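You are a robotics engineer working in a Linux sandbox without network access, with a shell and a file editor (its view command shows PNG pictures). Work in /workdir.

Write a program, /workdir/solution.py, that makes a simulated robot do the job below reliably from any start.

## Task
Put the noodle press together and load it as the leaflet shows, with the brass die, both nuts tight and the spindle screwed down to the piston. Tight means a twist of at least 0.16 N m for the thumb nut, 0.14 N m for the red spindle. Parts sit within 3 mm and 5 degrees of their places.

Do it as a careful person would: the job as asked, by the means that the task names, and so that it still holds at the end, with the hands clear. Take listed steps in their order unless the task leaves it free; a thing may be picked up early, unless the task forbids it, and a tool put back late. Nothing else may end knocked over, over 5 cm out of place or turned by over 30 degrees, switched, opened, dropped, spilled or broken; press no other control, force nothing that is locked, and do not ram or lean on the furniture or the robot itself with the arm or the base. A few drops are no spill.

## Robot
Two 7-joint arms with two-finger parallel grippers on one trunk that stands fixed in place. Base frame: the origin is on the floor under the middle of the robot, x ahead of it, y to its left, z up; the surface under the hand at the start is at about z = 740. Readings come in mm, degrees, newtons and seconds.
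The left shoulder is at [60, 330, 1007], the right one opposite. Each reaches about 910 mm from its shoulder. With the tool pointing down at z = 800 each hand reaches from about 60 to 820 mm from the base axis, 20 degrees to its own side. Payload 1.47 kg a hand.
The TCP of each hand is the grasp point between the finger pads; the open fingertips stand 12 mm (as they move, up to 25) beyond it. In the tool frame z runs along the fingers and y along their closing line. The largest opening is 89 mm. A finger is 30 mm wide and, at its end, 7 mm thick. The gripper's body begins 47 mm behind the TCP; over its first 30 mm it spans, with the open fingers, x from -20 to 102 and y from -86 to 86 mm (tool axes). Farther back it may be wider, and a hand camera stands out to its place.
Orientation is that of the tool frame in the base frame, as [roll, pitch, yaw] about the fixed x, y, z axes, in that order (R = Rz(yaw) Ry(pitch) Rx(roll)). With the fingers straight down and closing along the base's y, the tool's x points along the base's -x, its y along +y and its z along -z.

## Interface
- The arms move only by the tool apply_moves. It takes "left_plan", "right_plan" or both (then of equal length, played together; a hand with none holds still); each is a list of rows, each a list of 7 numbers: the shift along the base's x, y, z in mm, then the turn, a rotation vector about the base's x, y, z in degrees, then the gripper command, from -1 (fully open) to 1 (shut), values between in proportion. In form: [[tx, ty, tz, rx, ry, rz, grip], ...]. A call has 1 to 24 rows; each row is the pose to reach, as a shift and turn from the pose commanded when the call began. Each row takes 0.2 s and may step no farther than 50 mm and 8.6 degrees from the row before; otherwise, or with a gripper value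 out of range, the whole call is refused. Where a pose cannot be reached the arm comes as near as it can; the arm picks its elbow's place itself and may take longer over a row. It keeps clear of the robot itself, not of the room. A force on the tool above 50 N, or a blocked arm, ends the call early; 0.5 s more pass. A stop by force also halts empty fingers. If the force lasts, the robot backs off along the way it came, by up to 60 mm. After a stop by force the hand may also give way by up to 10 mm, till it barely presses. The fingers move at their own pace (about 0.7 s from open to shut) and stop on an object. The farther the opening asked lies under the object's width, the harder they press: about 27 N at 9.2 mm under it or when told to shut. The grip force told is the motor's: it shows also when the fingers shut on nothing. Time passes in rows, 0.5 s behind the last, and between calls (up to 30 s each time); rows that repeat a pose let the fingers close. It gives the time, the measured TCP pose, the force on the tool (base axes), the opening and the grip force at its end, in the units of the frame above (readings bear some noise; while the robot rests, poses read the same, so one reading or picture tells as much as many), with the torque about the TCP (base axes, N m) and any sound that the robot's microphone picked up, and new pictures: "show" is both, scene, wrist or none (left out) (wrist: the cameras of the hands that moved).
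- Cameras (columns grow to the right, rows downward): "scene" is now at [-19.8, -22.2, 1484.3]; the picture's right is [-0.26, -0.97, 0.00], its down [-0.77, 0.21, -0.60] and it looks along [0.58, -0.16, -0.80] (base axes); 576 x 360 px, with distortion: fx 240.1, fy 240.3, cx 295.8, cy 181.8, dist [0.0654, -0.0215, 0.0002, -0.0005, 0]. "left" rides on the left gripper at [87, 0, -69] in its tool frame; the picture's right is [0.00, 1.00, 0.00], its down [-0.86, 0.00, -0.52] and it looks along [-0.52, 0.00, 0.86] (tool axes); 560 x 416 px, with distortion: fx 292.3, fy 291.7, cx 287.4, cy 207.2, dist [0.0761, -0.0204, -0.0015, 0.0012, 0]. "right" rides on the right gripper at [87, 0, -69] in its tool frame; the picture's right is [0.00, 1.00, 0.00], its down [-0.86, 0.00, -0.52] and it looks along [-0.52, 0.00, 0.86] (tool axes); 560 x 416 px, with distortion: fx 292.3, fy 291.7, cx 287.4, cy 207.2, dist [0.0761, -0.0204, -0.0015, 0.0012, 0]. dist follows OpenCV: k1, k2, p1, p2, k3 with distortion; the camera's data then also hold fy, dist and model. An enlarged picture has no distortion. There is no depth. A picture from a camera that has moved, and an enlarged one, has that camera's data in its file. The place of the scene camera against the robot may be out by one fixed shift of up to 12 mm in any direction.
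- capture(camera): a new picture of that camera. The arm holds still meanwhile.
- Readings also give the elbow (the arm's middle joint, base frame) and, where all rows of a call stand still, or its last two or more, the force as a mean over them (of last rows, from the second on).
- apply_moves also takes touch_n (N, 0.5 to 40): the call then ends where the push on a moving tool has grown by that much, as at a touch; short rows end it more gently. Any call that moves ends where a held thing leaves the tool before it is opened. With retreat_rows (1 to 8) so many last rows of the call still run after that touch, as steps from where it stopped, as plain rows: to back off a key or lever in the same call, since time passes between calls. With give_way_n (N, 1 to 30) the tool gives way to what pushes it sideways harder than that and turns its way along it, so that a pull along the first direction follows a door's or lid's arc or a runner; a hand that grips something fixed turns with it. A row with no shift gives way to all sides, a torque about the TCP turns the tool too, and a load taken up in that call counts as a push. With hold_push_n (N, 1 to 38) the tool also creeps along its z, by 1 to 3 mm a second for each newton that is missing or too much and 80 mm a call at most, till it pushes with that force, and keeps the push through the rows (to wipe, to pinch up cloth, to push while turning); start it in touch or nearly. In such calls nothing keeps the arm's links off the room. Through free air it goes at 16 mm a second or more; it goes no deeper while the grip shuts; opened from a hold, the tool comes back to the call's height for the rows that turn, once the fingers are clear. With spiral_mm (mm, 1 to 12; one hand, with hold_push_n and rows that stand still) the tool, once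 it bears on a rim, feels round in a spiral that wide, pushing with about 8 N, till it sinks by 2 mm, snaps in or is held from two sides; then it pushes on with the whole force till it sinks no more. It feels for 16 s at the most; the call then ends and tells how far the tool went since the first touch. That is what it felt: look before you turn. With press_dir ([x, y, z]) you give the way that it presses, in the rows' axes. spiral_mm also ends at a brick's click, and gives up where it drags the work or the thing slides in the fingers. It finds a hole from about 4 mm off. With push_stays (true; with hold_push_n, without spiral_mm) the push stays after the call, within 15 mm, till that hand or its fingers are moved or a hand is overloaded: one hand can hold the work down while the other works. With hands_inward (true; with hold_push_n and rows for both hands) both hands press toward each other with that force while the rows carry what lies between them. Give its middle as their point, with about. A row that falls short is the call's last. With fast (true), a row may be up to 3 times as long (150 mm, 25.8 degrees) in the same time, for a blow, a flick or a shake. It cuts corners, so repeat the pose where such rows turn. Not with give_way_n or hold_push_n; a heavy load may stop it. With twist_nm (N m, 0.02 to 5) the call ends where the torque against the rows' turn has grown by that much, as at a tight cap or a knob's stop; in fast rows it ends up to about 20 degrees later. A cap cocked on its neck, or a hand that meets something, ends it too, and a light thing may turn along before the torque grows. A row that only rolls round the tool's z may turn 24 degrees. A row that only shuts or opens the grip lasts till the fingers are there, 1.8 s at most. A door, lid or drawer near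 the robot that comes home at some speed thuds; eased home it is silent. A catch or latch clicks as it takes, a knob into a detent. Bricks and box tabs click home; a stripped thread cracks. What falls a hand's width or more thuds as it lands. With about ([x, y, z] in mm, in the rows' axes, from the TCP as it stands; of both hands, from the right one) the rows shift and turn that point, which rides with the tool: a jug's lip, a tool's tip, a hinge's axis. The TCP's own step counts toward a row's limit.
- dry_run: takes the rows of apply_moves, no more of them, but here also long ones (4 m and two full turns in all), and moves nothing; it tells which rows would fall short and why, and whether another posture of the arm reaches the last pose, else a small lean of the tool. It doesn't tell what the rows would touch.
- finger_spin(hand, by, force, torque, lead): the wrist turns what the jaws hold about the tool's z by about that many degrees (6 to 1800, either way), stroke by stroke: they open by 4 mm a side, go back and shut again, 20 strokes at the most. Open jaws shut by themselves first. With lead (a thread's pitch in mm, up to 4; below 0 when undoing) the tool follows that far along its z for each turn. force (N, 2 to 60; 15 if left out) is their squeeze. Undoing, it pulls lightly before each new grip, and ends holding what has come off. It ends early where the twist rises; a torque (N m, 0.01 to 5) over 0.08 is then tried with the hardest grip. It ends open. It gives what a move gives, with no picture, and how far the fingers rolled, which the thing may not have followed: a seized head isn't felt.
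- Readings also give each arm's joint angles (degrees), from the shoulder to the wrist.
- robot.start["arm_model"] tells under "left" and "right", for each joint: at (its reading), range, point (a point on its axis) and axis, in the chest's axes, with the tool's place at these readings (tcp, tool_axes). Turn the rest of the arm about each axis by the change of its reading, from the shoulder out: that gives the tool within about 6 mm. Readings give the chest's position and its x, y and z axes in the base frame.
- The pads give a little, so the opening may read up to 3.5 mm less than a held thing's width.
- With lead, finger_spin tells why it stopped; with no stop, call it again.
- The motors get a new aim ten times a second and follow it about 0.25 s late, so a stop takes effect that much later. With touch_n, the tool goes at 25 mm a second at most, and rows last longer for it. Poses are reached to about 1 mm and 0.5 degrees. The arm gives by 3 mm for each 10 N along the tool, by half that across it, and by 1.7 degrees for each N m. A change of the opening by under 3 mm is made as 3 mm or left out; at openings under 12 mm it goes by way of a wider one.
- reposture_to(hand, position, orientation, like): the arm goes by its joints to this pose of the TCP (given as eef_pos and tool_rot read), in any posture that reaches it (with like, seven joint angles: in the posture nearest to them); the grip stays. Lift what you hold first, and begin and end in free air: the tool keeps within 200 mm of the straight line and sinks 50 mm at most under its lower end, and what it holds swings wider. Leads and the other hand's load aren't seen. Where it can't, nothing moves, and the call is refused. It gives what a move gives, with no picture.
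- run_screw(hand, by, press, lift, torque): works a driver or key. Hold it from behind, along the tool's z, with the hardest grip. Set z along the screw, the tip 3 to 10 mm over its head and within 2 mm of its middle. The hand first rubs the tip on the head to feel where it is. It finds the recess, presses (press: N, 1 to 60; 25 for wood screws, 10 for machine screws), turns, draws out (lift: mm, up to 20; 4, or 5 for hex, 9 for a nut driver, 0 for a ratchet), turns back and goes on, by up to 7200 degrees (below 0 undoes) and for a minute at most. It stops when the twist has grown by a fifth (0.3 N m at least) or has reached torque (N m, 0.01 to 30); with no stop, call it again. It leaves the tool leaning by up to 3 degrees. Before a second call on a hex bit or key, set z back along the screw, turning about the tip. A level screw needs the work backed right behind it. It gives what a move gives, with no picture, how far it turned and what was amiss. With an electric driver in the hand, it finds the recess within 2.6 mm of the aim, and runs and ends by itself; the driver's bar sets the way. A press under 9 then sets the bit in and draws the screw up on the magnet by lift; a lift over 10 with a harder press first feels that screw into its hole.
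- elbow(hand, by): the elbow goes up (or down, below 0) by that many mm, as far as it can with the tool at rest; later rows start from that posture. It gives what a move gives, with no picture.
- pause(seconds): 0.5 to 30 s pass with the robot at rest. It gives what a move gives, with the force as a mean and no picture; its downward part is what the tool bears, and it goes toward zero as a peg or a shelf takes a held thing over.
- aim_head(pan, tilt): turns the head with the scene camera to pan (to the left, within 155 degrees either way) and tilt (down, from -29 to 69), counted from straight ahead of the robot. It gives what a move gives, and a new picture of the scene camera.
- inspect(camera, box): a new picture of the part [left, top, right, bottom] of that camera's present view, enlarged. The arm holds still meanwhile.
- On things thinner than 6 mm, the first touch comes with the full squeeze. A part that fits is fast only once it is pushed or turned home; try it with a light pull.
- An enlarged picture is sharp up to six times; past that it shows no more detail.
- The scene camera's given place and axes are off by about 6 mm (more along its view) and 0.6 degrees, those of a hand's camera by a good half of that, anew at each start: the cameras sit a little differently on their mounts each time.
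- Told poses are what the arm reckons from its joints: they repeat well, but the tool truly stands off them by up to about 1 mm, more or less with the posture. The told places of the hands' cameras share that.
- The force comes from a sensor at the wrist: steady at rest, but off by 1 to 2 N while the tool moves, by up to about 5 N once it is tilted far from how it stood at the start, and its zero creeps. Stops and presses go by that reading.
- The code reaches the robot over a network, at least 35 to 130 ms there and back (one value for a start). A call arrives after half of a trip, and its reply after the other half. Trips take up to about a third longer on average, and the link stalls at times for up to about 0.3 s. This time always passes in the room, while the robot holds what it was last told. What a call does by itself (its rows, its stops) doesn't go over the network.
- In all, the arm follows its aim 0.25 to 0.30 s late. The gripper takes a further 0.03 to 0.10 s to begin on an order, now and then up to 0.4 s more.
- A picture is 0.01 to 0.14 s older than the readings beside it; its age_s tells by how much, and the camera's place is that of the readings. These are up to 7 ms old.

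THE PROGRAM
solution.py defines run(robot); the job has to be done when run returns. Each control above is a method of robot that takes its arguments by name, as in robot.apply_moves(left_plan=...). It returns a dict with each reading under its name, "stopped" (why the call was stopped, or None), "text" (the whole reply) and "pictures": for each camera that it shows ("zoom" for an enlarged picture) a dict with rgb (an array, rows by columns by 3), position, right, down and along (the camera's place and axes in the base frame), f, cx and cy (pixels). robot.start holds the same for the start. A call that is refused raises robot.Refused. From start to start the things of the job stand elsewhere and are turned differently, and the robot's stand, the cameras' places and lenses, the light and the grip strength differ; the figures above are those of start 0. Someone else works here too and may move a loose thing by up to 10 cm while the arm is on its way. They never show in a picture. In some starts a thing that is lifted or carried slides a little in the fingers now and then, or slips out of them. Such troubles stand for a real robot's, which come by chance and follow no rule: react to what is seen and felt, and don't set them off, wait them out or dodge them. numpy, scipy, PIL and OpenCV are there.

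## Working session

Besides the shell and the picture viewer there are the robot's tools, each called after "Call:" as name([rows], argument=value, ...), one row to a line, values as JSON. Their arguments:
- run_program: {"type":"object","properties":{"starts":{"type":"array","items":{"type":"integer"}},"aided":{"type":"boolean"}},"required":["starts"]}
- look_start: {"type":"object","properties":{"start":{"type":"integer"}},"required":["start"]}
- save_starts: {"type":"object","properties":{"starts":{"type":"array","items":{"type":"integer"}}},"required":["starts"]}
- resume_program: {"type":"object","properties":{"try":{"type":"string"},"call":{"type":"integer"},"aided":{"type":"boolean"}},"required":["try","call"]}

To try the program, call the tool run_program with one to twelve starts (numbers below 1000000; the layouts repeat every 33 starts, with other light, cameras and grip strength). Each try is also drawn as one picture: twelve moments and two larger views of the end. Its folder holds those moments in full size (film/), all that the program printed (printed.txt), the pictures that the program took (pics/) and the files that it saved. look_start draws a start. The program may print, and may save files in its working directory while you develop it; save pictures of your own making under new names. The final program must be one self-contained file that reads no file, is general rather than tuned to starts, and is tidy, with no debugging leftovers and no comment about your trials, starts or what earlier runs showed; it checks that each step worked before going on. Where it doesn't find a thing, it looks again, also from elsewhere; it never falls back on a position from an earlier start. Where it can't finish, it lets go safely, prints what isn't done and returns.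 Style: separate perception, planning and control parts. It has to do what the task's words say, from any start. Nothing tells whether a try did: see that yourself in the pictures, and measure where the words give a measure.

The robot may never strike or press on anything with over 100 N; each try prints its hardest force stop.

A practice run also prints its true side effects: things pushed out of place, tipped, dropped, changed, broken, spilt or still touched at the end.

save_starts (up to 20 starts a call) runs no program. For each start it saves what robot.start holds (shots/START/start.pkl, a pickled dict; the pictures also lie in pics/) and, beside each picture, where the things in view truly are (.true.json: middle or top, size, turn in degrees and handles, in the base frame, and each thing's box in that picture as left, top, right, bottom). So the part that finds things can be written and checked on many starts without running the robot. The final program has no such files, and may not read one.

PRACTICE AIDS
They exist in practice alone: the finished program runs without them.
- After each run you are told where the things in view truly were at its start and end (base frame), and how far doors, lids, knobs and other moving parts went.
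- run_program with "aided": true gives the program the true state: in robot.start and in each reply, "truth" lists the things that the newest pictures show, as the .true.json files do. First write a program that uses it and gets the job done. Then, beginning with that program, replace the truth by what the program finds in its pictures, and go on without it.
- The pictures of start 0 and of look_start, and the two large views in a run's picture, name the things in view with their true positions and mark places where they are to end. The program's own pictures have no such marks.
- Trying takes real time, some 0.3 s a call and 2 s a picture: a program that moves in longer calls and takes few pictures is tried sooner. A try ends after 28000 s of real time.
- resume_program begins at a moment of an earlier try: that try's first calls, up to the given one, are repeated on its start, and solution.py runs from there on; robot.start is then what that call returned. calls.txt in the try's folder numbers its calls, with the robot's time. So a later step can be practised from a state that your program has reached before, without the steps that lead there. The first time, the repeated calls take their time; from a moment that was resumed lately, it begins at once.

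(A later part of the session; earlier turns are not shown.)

```bash
cd /workdir; ls; ls src dev; wc -l src/*; cat src/5_job.py
```

```text
dev
mont.py
pics
runs
shots
solution.py
src
start0
tab.py
dev:
at.py
c1.py
c2.py
c3.py
dims.py
e1.py
ed.py
endstate.py
final.py
g1.py
g10.py
g11.py
g12.py
g13.py
g14.py
g15.py
g16.py
g2.py
g3.py
g4.py
g5.py
g6.py
g7.py
g8.py
g9.py
h1.py
h2.py
h3.py
hooks.py
kin.py
layouts.pkl
layouts.py
load.py
loads.py
mk.py
mk.sh
moved.py
p1.py
rect.py
sheet.py
sim.py
sol_026.py
sol_027.py
sol_034.py
sol_037.py
sol_038.py
sol_039.py
sol_043.py
sp.py
src_034
src_037
src_038
src_039
src_041
src_042
src_043
t1.py
t2.py
t3.py
t4.py
t5.py
t6.py
t7.py
wrap.py
x1.py
x2.py
x3.py
x4.py
x5.py
x6.py
x7.py
x8.py
xlib.py
zp.py
zt.py

src:
0_head.py
1_geometry.py
2_perception.py
3_planning.py
4_control.py
5_job.py
    31 src/0_head.py
   479 src/1_geometry.py
   566 src/2_perception.py
   680 src/3_planning.py
   405 src/4_control.py
   664 src/5_job.py
  2825 total


# ======================================================================================
# The job
# ======================================================================================

PARKED = {"left": (430, 400, 1230, 0, 0, 0), "right": (430, -300, 1230, 0, 0, 0)}
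MOST_SETBACKS = 15

# How a part is offered to the two posts, try by try.
NUDGES = [pose((x, y, 0), rotation(Z * yaw)) for x, y, yaw in (
    (0, 0, 0), (0, 1.1, 0.8), (0, -1.1, -0.8), (0, 1.1, -0.8), (0, -1.1, 0.8),
    (2, 0, 0), (-2, 0, 0), (0, 2.2, 0), (0, -2.2, 0))]

# A thread's pitch, and in N m the torque that is tight enough and the one aimed at.
Thread = collections.namedtuple("Thread", "pitch enough torque", defaults=(0.28,))

# A step of the leaflet: the part, what it sits on and where, how far above that it is set down, the heights above
# that at which it enters something, the last stretch over which it is a snug fit, and its thread.
Step = collections.namedtuple("Step", "shape base place fall narrows snug thread", defaults=(0.0, None))
STEPS = [
    Step(DISH, STAND, (0, 0, 24.5), 0, (4,)),
    Step(CRADLE, STAND, (0, 0, 76), 0, (139, 112)),
    Step(DIE, CRADLE, (0, 0, 8), 0, (8,)),
    Step(BARREL, DIE, (0, 0, 12.7), 0, (7,)),
    Step(DOUGH, BARREL, (0, 0, 0), 32, (38,)),
    Step(PISTON, BARREL, (0, 0, 53), 0.9, (16,), snug=12),
    Step(BAR, STAND, (0, 0, 188), 0, (27,)),
    Step(NUT, STAND, (POST_X, 0, 202), 9, (4,), thread=Thread(1.5, 0.185)),
    Step(NUT, STAND, (-POST_X, 0, 202), 9, (4,), thread=Thread(1.5, 0.185)),
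    Step(SPINDLE, BAR, (0, 0, -4), 17, (4,), thread=Thread(4.0, 0.185)),
]


class Job:
    def __init__(self, robot):
        self.rig = Rig(robot)
        self.hands = self.rig.hands
        self.scene = None
        self.press = []  # the stand and the parts that are known to sit in it
        self.pending = None  # the part that has been set in but isn't checked yet
        self.last_seen = None  # where a part that has gone missing was last known to be
        self.doubted = []  # things that a look from above didn't confirm
        self.tries = collections.Counter()  # the grips tried in the present step, by hand and family
        self.failed_puts = 0  # with the present grip
        self.homes = []  # where the stand belongs, while it is drawn aside

    @property
    def stand(self):
        return self.press[0]

    @property
    def steps_left(self):
        return STEPS[max(len(self.press) - 1, 0):]

    # --- getting about ---

    def go(self, hand, tool, opening=None):
        if opening is not None:
            hand.asked = opening
        width = hand.opening if hand.load is not None else max(hand.opening, hand.asked)
        other = self.hands[other_side(hand.side)]
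        hand.travel(plan_route(self.scene, hand.side, hand.tool, tool, width, hand.load, other.balls))

    def park(self, *hands):
        for hand in hands:
            parked = tool_of(hand.side, PARKED[hand.side])
            if hand.misses(parked, 20, 10):
                self.go(hand, parked)

    def take_turn(self, side):
        """The hand of a side, with the other one out of its way."""
        self.park(self.hands[other_side(side)])
        return self.hands[side]

    def unfold(self):
        """Brings both arms from any start into their easy posture, clear of the head's view."""
        for hand in sorted(self.hands.values(), key=lambda hand: hand.side == "left"):
            here = stance_of(hand.side, hand.tool)
            wound = hand.joints[6] * (-1 if hand.side == "left" else 1)
            here[5] += 360 * round((wound - here[5]) / 360)
            above = np.array([here[0], max(here[1], PARKED["right"][1]), max(here[2], 1130), *here[3:]])
            hand.travel([here, above, np.array(PARKED[hand.side], float)])

    # --- getting to know the room ---

    def survey(self):
        """Finds the stand, calibrates the cameras on it, and finds what else is on the table."""
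        self.persist(self.unfold)
        self.find_stand()
        for side in sorted(SIDES, key=lambda side: -length(self.stand.centre - SHOULDERS[side])):
            if not any(self.persist(self.calibrate_hand, side) for _ in range(3)):
                print(f"the {side} camera sees the stand poorly")
        self.persist(self.park, *self.hands.values())
        self.rig.aim_head()
        close = self.rig.head_close()
        self.calibrate_head(close)
        close.camera = close.camera @ self.rig.head_error
        table, leaflets = find_room(self.rig.head_picture())
        self.scene = Scene(table, leaflets + self.press)
        self.scene.things += find_missing(close, self.scene)
        show(close, self.scene.things, "head")

    def find_stand(self):
        for aim in ((0, 52), (20, 45), (-20, 45), (0, 62)):
            self.rig.aim_head(*aim)
            wide = self.rig.head_picture()
            self.scene = Scene(*find_room(wide))
            self.press = search(wide, STAND, WORK_AREA, self.scene, slack=6)[:1]
            if self.press:
                self.stand.frame[2, 3] = TABLE_Z
                self.scene.things.append(self.stand)
                return
        raise Trouble("the stand is nowhere to be seen", final=True)

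    def calibrate_head(self, view):
        """Finds how the head's camera truly sits from where it sees the stand."""
        seen = Scan(view, STAND, *around(self.stand.centre, 50)).candidates(0, 1)[0]
        rough = inverse(view.camera) @ shifted(view.camera, self.stand.frame[:3, 3] - seen.frame[:3, 3])
        results = []
        for ahead in (-12, 0, 12):
            first = rough @ pose(ahead * unit(carry(inverse(view.camera), self.stand.centre)))
            error, stand = calibrate([View(view.rgb, view.camera @ first, view.f, *view.centre)], [self.stand.frame],
                                     (0.5, 0.5, 0.1), (6, 6, 7, 0.4, 0.4, 0.4))
            results.append((stand.score, first @ error))
        self.rig.head_error = max(results, key=lambda result: result[0])[1]
        trace("head", self.rig.head_error[:3, 3], rotation_vector(self.rig.head_error[:3, :3]), [round(r[0], 2) for r in results])

    def calibrate_hand(self, side):
        """Finds how a hand's camera truly sits and where the stand is; tells whether the views of it agree."""
        hand = self.take_turn(side)
        hand.camera_error = np.eye(4)
        tools = varied(*viewpoints(self.scene, hand.side, self.stand.centre - 25 * Z, (290, 370, 470, 590)), 4)
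        views, hiders = [], []
        for tool in sorted(tools, key=lambda tool: stance_of(hand.side, tool)[5]):
            self.go(hand, tool, FULL_OPENING)
            views.append(hand.picture(self.stand.skin, 25))
            hiders.append(hand.fingers)
        guesses = [Scan(view, STAND, *around(self.stand.centre, 130)).candidates(0, 1)[0].frame for view in views]
        hand.camera_error, stand = calibrate(views, guesses, (8, 8, 2), (3.5, 3.5, 6, 0.35, 0.35, 0.35), hiders)
        trace("calibrated", hand.side, hand.camera_error[:3, 3], rotation_vector(hand.camera_error[:3, :3]), stand.score, stand.frame[:3, 3], bearing(stand.frame[:3, 0]))
        self.stand.frame = stand.frame
        return stand.score > 0.42

    def loose(self, shape):
        return [thing for thing in self.scene.of(shape) if thing not in self.press]

    def is_doubted(self, thing):
        return any(other.shape is thing.shape and length(other.centre - thing.centre) < 15 for other in self.doubted)

    def forget(self, thing):
        """Counts a thing as missing, so that it is looked for anew."""
        self.scene.things.remove(thing)
        self.last_seen = thing.centre

    def look_from_elsewhere(self, target, distances, used=()):
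        """Has a hand's camera look at a point, from another direction than the eyes used; gives that hand."""
        options = []
        for side in SIDES:
            for tool, cost in zip(*viewpoints(self.scene, side, target, distances)):
                apart = min((angle_between(carry(tool, CAMERA_AT[:3, 3]) - target, eye - target) for eye in used),
                            default=0)
                options.append((cost - min(apart, 50) / 10, side, tool))
        for _, side, tool in sorted(options, key=lambda option: option[0])[:5]:
            with contextlib.suppress(Trouble):
                self.go(self.take_turn(side), tool, FULL_OPENING)
                return self.hands[side]
        return None

    def lookouts(self):
        """Goes from one view of the table to the next: near the last trace, from the head, then all over.

        Each gives a picture, the rectangle to search in it, the camera's way to enlarge, and the fingers in view.
        """
        near = self.stand.centre if self.last_seen is None else self.last_seen
        places = [carry(self.stand.frame, (x, y, 0))[:2] for x, y in ((0, 130), (0, -130), (170, 0), (-170, 0))]
        places += list(itertools.product((380, 600, 800), range(-480, 600, 260)))
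        places.sort(key=lambda place: length(place - near[:2]))
        for place in ([] if self.last_seen is None else [near[:2]]) + [None] + places:
            if place is None:
                self.park(*self.hands.values())
                yield self.rig.head_close(), WORK_AREA, self.rig.head_picture, None
            elif self.scene.on_table(np.array([[*place, TABLE_Z]])):
                hand = self.look_from_elsewhere(np.append(place, TABLE_Z), (330, 420, 520))
                if hand:
                    yield hand.picture(), around(place, 220), hand.picture, hand.fingers

    def find(self, shape, needed=1):
        """Makes sure that enough loose things of a shape are known, and looks for one that has just gone missing."""
        enough = len(self.loose(shape)) >= needed
        if enough and self.last_seen is None:
            return
        for count, (view, area, enlarge, fingers) in enumerate(self.lookouts()):
            show(view, [], "search")
            seen = spot(view, shape, area, self.scene, enlarge, fingers)
            found = seen is not None and (seen.is_plain or self.stands_a_closer_look(seen, view.eye))
            if found or count > 0 and enough:
                self.scene.things += [seen] if found else []
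                self.last_seen = None
                return
        raise Trouble(f"the {shape.name} is nowhere to be seen", final=True)

    def stands_a_closer_look(self, seen, eye):
        """Whether a thing that was faintly seen from an eye also shows from near by and from another side."""
        if seen.trust < Sighting.FAINT or self.is_doubted(seen):
            return False
        hand = self.look_from_elsewhere(seen.centre, (220, 290, 380), [eye])
        if hand and self.look_for(hand, seen):
            return True
        self.doubted.append(seen)
        return False

    # --- taking ---

    def look_for(self, hand, thing):
        """Measures a loose thing from above and tells whether it is there; a faint likeness counts only in place."""
        scene, view = self.scene.without(thing), hand.picture(thing.skin, 20)
        if not thing.lies_on_table:
            seen = best_fit([view], thing.shape, [thing.frame], (3, 3, 3, 5, 5, 4), hider(scene.things, hand.fingers))
            trace("look up there", thing.shape.name, seen.centre - thing.centre, seen.score)
            show(view, [seen], "look")
            if seen.score > Sighting.LIKELY:
                thing.frame = nearest_twin(thing.shape, seen.frame, thing.frame)
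                return True
        seen = search_about(view, thing, scene, hand.fingers)
        trace("look", thing.shape.name, seen and (seen.centre - thing.centre, round(seen.trust, 2), round(seen.rank, 2), round(seen.colour, 2), round(lean(seen.frame), 1)))
        show(view, [seen] if seen else [], "look")
        if seen and seen.trust < (Sighting.FAINT + 0.06 if length(seen.centre - thing.centre) < 6 else Sighting.LIKELY):
            seen = None
        if seen is None or seen.trust < Sighting.SURE:
            wide = hand.picture()
            show(wide, [], "search")
            other = spot(wide, thing.shape, around(thing.centre, 130), scene, hand.picture, hand.fingers)
            if other and other.trust > Sighting.LIKELY and (seen is None or length(other.centre - seen.centre) > 6):
                seen = most_trusted(seen, other)
        if seen:
            thing.frame = nearest_twin(thing.shape, seen.frame, thing.frame)
        return seen is not None

    def reach_for(self, thing, way):
        """Brings the hand of a plan over a thing, and sees that this still lies as planned; gives the hand."""
        hand, grip = self.take_turn(way.side), way.grip
        planned = thing.frame = way.frames[0]
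        self.tries[way.side, grip.family] += 1
        self.go(hand, backed(thing.frame @ grip.frame, HOVER), roomy_opening(grip.width))
        found_again = self.is_doubted(thing)
        if not self.look_for(hand, thing) and not found_again:
            self.forget(thing)
            self.doubted.append(thing)
            raise Trouble(f"the {thing.shape.name} isn't where it was seen")
        if thing.shape is SPINDLE:
            thing.frame = rolled_like(thing.frame, planned)
        change = inverse(planned) @ thing.frame
        if length(change[:3, 3]) > 12 or length(rotation_vector(change[:3, :3])) > 15:
            raise Trouble(f"the {thing.shape.name} lies differently than seen before")
        self.doubted = [other for other in self.doubted if not found_again or other.shape is not thing.shape]
        return hand

    def pick(self, thing, way, lift):
        """Takes a thing with the hand and grip of a plan, and lifts it."""
        hand = self.reach_for(thing, way)
        hand.close_on(thing.shape, thing.frame @ way.grip.frame, way.grip.width)
        hand.load, self.failed_puts = Thing(thing.shape, inverse(hand.tool) @ thing.frame), 0
        self.scene.things.remove(thing)
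        if hand.straight(shifted(hand.tool, lift), 10, rest=1, **({} if thing.lies_on_table else {"touch_n": 15.0})):
            self.scene.things.append(hand.held)
            hand.let_go()
< truncated lines 370-473 >
...            return thing, plan, picks.shift
        self.forget(things[0])
        raise Trouble(f"no hand can bring the {step.shape.name} to its place")

    def bring_forward(self, step):
        """Moves a step's part to a free spot, if it couldn't be taken any more once the press has grown."""
        built = [Thing(earlier.shape, self.seat_of(earlier)) for earlier in STEPS[:STEPS.index(step)]]
        for hand in self.hands.values():
            if hand.load is not None:
                self.lay_down(hand)
        self.find(step.shape, 1 + sum(thing.shape is step.shape for thing in built))
        later = self.scene.adding(*built)
        for thing in self.loose(step.shape):
            if self.homes or np.isinf(cost_to_take(later, thing, slack=-0.3)):
                self.make_way(thing)
                for care in CARE:
                    picks, puts = self.holds_for(later, thing, step, care)
                    plan = best_carries([picks]) and plan_relay(self.scene.adding(*self.homes), picks, puts)
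                    trace("forward", thing.shape.name, care, plan and plan.cost)
                    if plan:
                        self.lay_down(self.pick(thing, plan.take, picks.shift), plan.take.frames[1])
                        break
                self.put_stand_back()

    def make_way(self, thing):
        """Draws the bare stand aside, if it keeps both hands from a thing."""
        blocked, free = (cost_to_take(scene, thing, **CARE[-1])
                         for scene in (self.scene, self.scene.without(self.stand)))
        plan = np.isinf(blocked) and np.isfinite(free) and plan_drag_aside(self.scene, self.stand, thing)
        if plan:
            self.homes = self.homes or [Thing(STAND, self.stand.frame)]
            self.drag_stand(plan)

    def put_stand_back(self):
        """Brings the stand back near its place, by a short way, since it turns as it is pushed."""
        for home in self.homes * 3:
            way = (home.centre - self.stand.centre) * (1, 1, 0)
            plan = plan_drag(self.scene, self.stand, way - 20 * unit(way))
            if length(way) > 35 and np.isfinite(plan.cost):
                self.drag_stand(plan)
        self.homes = []

    def drag_stand(self, plan):
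        """Draws the stand along, allowing for the fingertips' way to the rim of its recess, and measures it anew."""
        hand, tool = self.take_turn(plan.take.side), self.stand.frame @ plan.take.grip.frame
        self.go(hand, backed(tool, HOVER), roomy_opening(0))
        hand.drag(tool, plan.shift + 6 * unit(plan.shift), 14.0)
        self.stand.frame = shifted(self.stand.frame, plan.shift)
        trace("stand expected", self.stand.frame[:3, 3], bearing(self.stand.frame[:3, 0]))
        self.calibrate_hand(hand.side)

    # --- putting ---

    def seat_of(self, step, above=0.0):
        bases = ([thing.frame for thing in self.press if thing.shape is step.base]
                 or [self.seat_of(earlier) for earlier in STEPS if earlier.shape is step.base])
        return pose(carry(bases[0], step.place) + Z * above, self.stand.frame[:3, :3])

    @staticmethod
    def rise_for(step):
        return max(step.narrows) + 15.0

    @staticmethod
    def wishes_for(step):
        return {"upright": 3.0 if step.shape is NUT else 1.0, "threaded": step.thread is not None}

    def measure_press(self, hand, riders=()):
        """Sees where the press stands, as the hand's camera has it from here."""
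        parts = self.press + list(riders)
        view = hand.picture(np.vstack([thing.skin for thing in parts]), 10)
        hidden_by = hider(parts + ([hand.held] if hand.load else []), hand.fingers)

        def fit_from(start):
            move_together(parts, shifted(start, Z * (TABLE_Z - start[2, 3])))
            return fit_thing([view], self.stand, (2, 2, 0.7, 0, 0, 0.5), hidden_by, riders=parts[1:])
        known = self.stand.frame
        seen = fit_from(known)
        trace("press", seen.frame[:3, 3] - known[:3, 3], wrap(bearing(seen.frame[:3, 0]) - bearing(known[:3, 0])), round(seen.score, 2))
        if seen.score < 0.36:
            view = hand.picture()
            guesses = Scan(view, STAND, *around(known[:3, 3], 130)).candidates(0, 2)
            guesses = [fit_thing([view], guess, (5, 5, 0, 0, 0, 2), reach=14.0) for guess in guesses]
            others = [fit_from(nearest_twin(STAND, guess.frame, known)) for guess in guesses]
            trace("press wider", [(t.frame[:3, 3] - known[:3, 3], t.score) for t in others])
            seen = max([seen] + [other for other in others if other.score > max(seen.score + 0.08, 0.38)],
                       key=lambda thing: thing.score)
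        move_together(parts, seen.frame)
        show(view, parts, "press", hidden_by)
        if length(seen.frame[:3, 3] - known[:3, 3]) > 10 or angle_between(seen.frame[:3, 0], known[:3, 0]) > 5:
            raise Trouble("the press stands elsewhere than before")

    def put(self, hand, step):
        """Sets the load into its place in the press, or onto its thread, and lets go."""
        rise = self.rise_for(step)
        for extra in (0, 4, 8) if step.shape is DOUGH else (0,):
            cost, goal = self.present_holds(hand, self.seat_of(step, step.fall + extra), rise,
                                            **self.wishes_for(step)).best(hand.side, 0)
            if np.isfinite(cost):
                step = step._replace(fall=step.fall + extra, narrows=[narrow - extra for narrow in step.narrows])
                break
        else:
            self.failed_puts = 2
            raise Trouble(f"the {step.shape.name} can't be put as it sits in the fingers")
        yaw = pose(axes=self.stand.frame[:3, :3].T @ goal[:3, :3])

        def aim(above, nudge=NUDGES[0]):
            return self.seat_of(step, step.fall + above) @ nudge @ yaw @ inverse(hand.load.frame)
        self.failed_puts += 1
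        self.take_aim(hand, aim(rise))
        hand.straight(aim(rise - 3))
        hand.straight(aim(rise - 7))
        hand.tare()
        try:
            if step.shape in (CRADLE, BAR):
                self.find_posts(hand, functools.partial(aim, rise - 10))
            self.insert(hand, step)
        except Trouble:
            if hand.is_holding() and not hand.draw_out(aim(rise)[2, 3]):
                hand.set_opening(roomy_opening(hand.opening))
            raise
        self.pending = Thing(step.shape, hand.held.frame if step.thread else self.seat_of(step))
        self.scene.things.append(self.pending)
        hand.let_go()

    def take_aim(self, hand, tool):
        """Measures load and press from a tool pose, or from beside it if a broad load would hide the press's top."""
        if hand.load.shape in (CRADLE, BAR, SPINDLE):
            skin = np.vstack([thing.skin for thing in self.press])
            tool = plan_lookout(self.scene, hand.side, tool, hand.opening, hand.load,
                                skin[skin[:, 2] > TABLE_Z + POST_TOP - 29])
        self.go(hand, tool)
        if self.measure_load(hand) > 8:
            raise Trouble(f"the {hand.load.shape.name} has slid in the fingers")
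        self.measure_press(hand)

    def find_posts(self, hand, aim):
        """Gets the load a little way onto both posts; aim gives the tool's pose just above them for a nudge."""
        for nudge in NUDGES:
            hand.straight(aim(nudge))
            if hand.dip(10.0):
                return
            hand.draw_out(aim(nudge)[2, 3] + 5)
            self.measure_load(hand, self.press)
        raise Trouble(f"the {hand.load.shape.name} doesn't find both posts")

    def insert(self, hand, step):
        """Lowers the load into the press by feel, and sees that it is down and hasn't just crept up in the fingers."""
        near_enough = 1.4 if step.snug else min(4.5, 0.55 * min(step.narrows))

        def height():
            return hand.held.frame[2, 3] - self.seat_of(step, step.fall)[2, 3]
        for attempt in range(1 if step.shape is DOUGH else 3):
            if attempt == 1 + bool(step.snug):
                hand.spiral_in()
                self.measure_load(hand, self.press)
            hand.lower(hand.tool[2, 3] - height(), step.narrows, step.snug)
            self.measure_load(hand, self.press)
            trace("inserted", height())
            if lean(hand.held.frame) > (15 if step.shape is DOUGH else 5):
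                raise Trouble(f"the {step.shape.name} has caught on one side")
            if height() <= near_enough:
                break
        else:
            raise Trouble(f"the {step.shape.name} doesn't go in; it stays {height():.0f} mm too high")
        if step.thread:
            centre = hand.held.centre
            hand.start_thread(centre, free_turn(self.scene, hand.side, hand.tool, centre, hand.opening), step.thread)

    def tighten(self, thing, step):
        """Screws a part that sits on its thread down until it is tight."""
        travel = thing.frame[2, 3] - self.seat_of(step)[2, 3]
        plan = plan_strokes(Holds(self.scene, step.shape, rolled_like(self.seat_of(step), thing.frame),
                                  Z * max(travel, 1), [thing], spacing=step.shape.period or 15))
        trace("strokes", plan.side, plan.grip.family, plan.angle, round(plan.cost, 1), "travel", travel)
        hand, thing.frame = self.take_turn(plan.side), shifted(plan.frame, Z * travel)
        self.go(hand, backed(thing.frame @ plan.grip.frame, HOVER), roomy_opening(plan.grip.width))
        self.measure_press(hand, [thing])
        view = hand.picture(thing.skin, 15)
        seen = best_fit([view], step.shape, [thing.frame], (1.5, 1.5, 3, 0, 0, 10 if step.shape.period else 0),
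                        hider(self.press, hand.fingers))
        trace("on thread", seen.centre - thing.centre, seen.score)
        show(view, [seen], "thread")
        if seen.score < 0.35:
            self.give_up_pending(None)
        thing.frame = nearest_twin(step.shape, seen.frame, thing.frame)
        hand.close_on(step.shape, thing.frame @ plan.grip.frame, plan.grip.width)
        try:
            torque = hand.screw(thing, self.seat_of(step)[2, 3], plan.angle, step.thread)
        finally:
            hand.let_go()
        print(f"the {step.shape.name} is tight at {torque:.2f} N m")
        thing.frame = rolled_like(self.seat_of(step), thing.frame)

    def confirm(self, thing, step):
        """Checks by sight that a part sits in its place; in doubt, it looks from elsewhere too."""
        hand, eyes = min(self.hands.values(), key=lambda hand: length(hand.tool[:3, 3] - thing.centre)), []
        spread = (2, 2, 2.5, 2, 2, 10 if thing.shape is SPINDLE else 1)
        most_shift, most_lean = (4.5, 8.0) if thing.shape is DOUGH else (3.0, 3.5)  # the dough has play in the barrel
        for _ in range(3):
            self.measure_press(hand, [thing])
            view, hidden_by = hand.picture(thing.skin, 15), hider(self.press, hand.fingers)
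            seen = best_fit([view], thing.shape, [thing.frame], spread, hidden_by)
            miss = seen.centre - thing.centre
            trace("placed", thing.shape.name, self.stand.frame[:3, :3].T @ miss, lean(seen.frame), seen.score)
            show(view, [seen], "placed", hidden_by)
            in_line = seen.score > 0.35 and np.abs(miss[:2]).max() < most_shift and lean(seen.frame) < most_lean
            if in_line and abs(miss[2]) < most_shift:
                thing.frame = shifted(thing.frame, miss * (0.5, 0.5, 0))
                return
            eyes.append(view.eye)
            hand = len(eyes) < 3 and self.look_from_elsewhere(thing.centre, (190, 260, 340), eyes)
            if not hand:
                break
        if step.thread and in_line and miss[2] > 0:
            thing.frame = shifted(thing.frame, Z * miss[2])
            raise Trouble(f"the {thing.shape.name} isn't screwed down yet")
        self.give_up_pending(seen if seen.score > 0.45 else None)

    def give_up_pending(self, seen):
        """Counts the part that was set in as loose again: where it is seen, or else as missing."""
        thing, self.pending = self.pending, None
        if seen:
            thing.frame = seen.frame
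        else:
            self.forget(thing)
        raise Trouble(f"the {thing.shape.name} doesn't sit in its place")

    # --- the course of the job ---

    def install(self, step):
        if self.pending is None:
            self.put(self.fetch(step), step)
        if step.thread:
            self.tighten(self.pending, step)
        self.confirm(self.pending, step)
        self.press.append(self.pending)
        self.pending = None

    def recover(self):
        """After a setback: finds out what the hands still hold, and draws the empty ones back."""
        for hand in self.hands.values():
            if hand.load is not None and not hand.is_holding():
                trace("lost", hand.load.shape.name, "at", hand.held.centre)
                held, step = hand.held, self.steps_left[0]
                seat = self.seat_of(step, step.fall if step.thread else 0)
                if held.shape is step.shape and length((held.frame - seat)[:2, 3]) < 10:
                    self.pending = Thing(step.shape, seat)
                    self.scene.things.append(self.pending)
                else:
                    self.last_seen = held.centre
                hand.let_go()
            elif hand.load is None and self.scene and self.scene.hand_gap(hand.side, hand.tool[None], hand.opening) < 8:
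                hand.let_go()

    def persist(self, action, *arguments):
        """Does something, again after each setback, and gives its result."""
        for setbacks in itertools.count():
            dump(self, len(self.press) - 1)
            try:
                if setbacks:
                    self.recover()
                result = action(*arguments)
                self.tries.clear()
                return result
            except Trouble as trouble:
                print(f"setback: {trouble}")
                if trouble.final or setbacks >= MOST_SETBACKS:
                    raise

    def complete(self):
        for action, step in itertools.product((self.bring_forward, self.install), self.steps_left):
            self.persist(action, step)

    def withdraw(self, hand):
        """Lays down what a hand may hold, and takes it clear of the work."""
        if hand.load is not None:
            self.lay_down(hand)
        if self.scene:
            self.park(hand)


def run(robot):
    job = Job(robot)
    try:
        job.survey()
        job.complete()
        print("the press is put together and loaded")
    except Exception as trouble:
        print(f"stopped: {trouble}")
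        trace(traceback.format_exc())
        print("not done: " + ", ".join(step.shape.name for step in job.steps_left))
    for hand in sorted(job.hands.values(), key=lambda hand: hand.load is not None):
        with contextlib.suppress(Trouble):
            job.persist(job.withdraw, hand)
```

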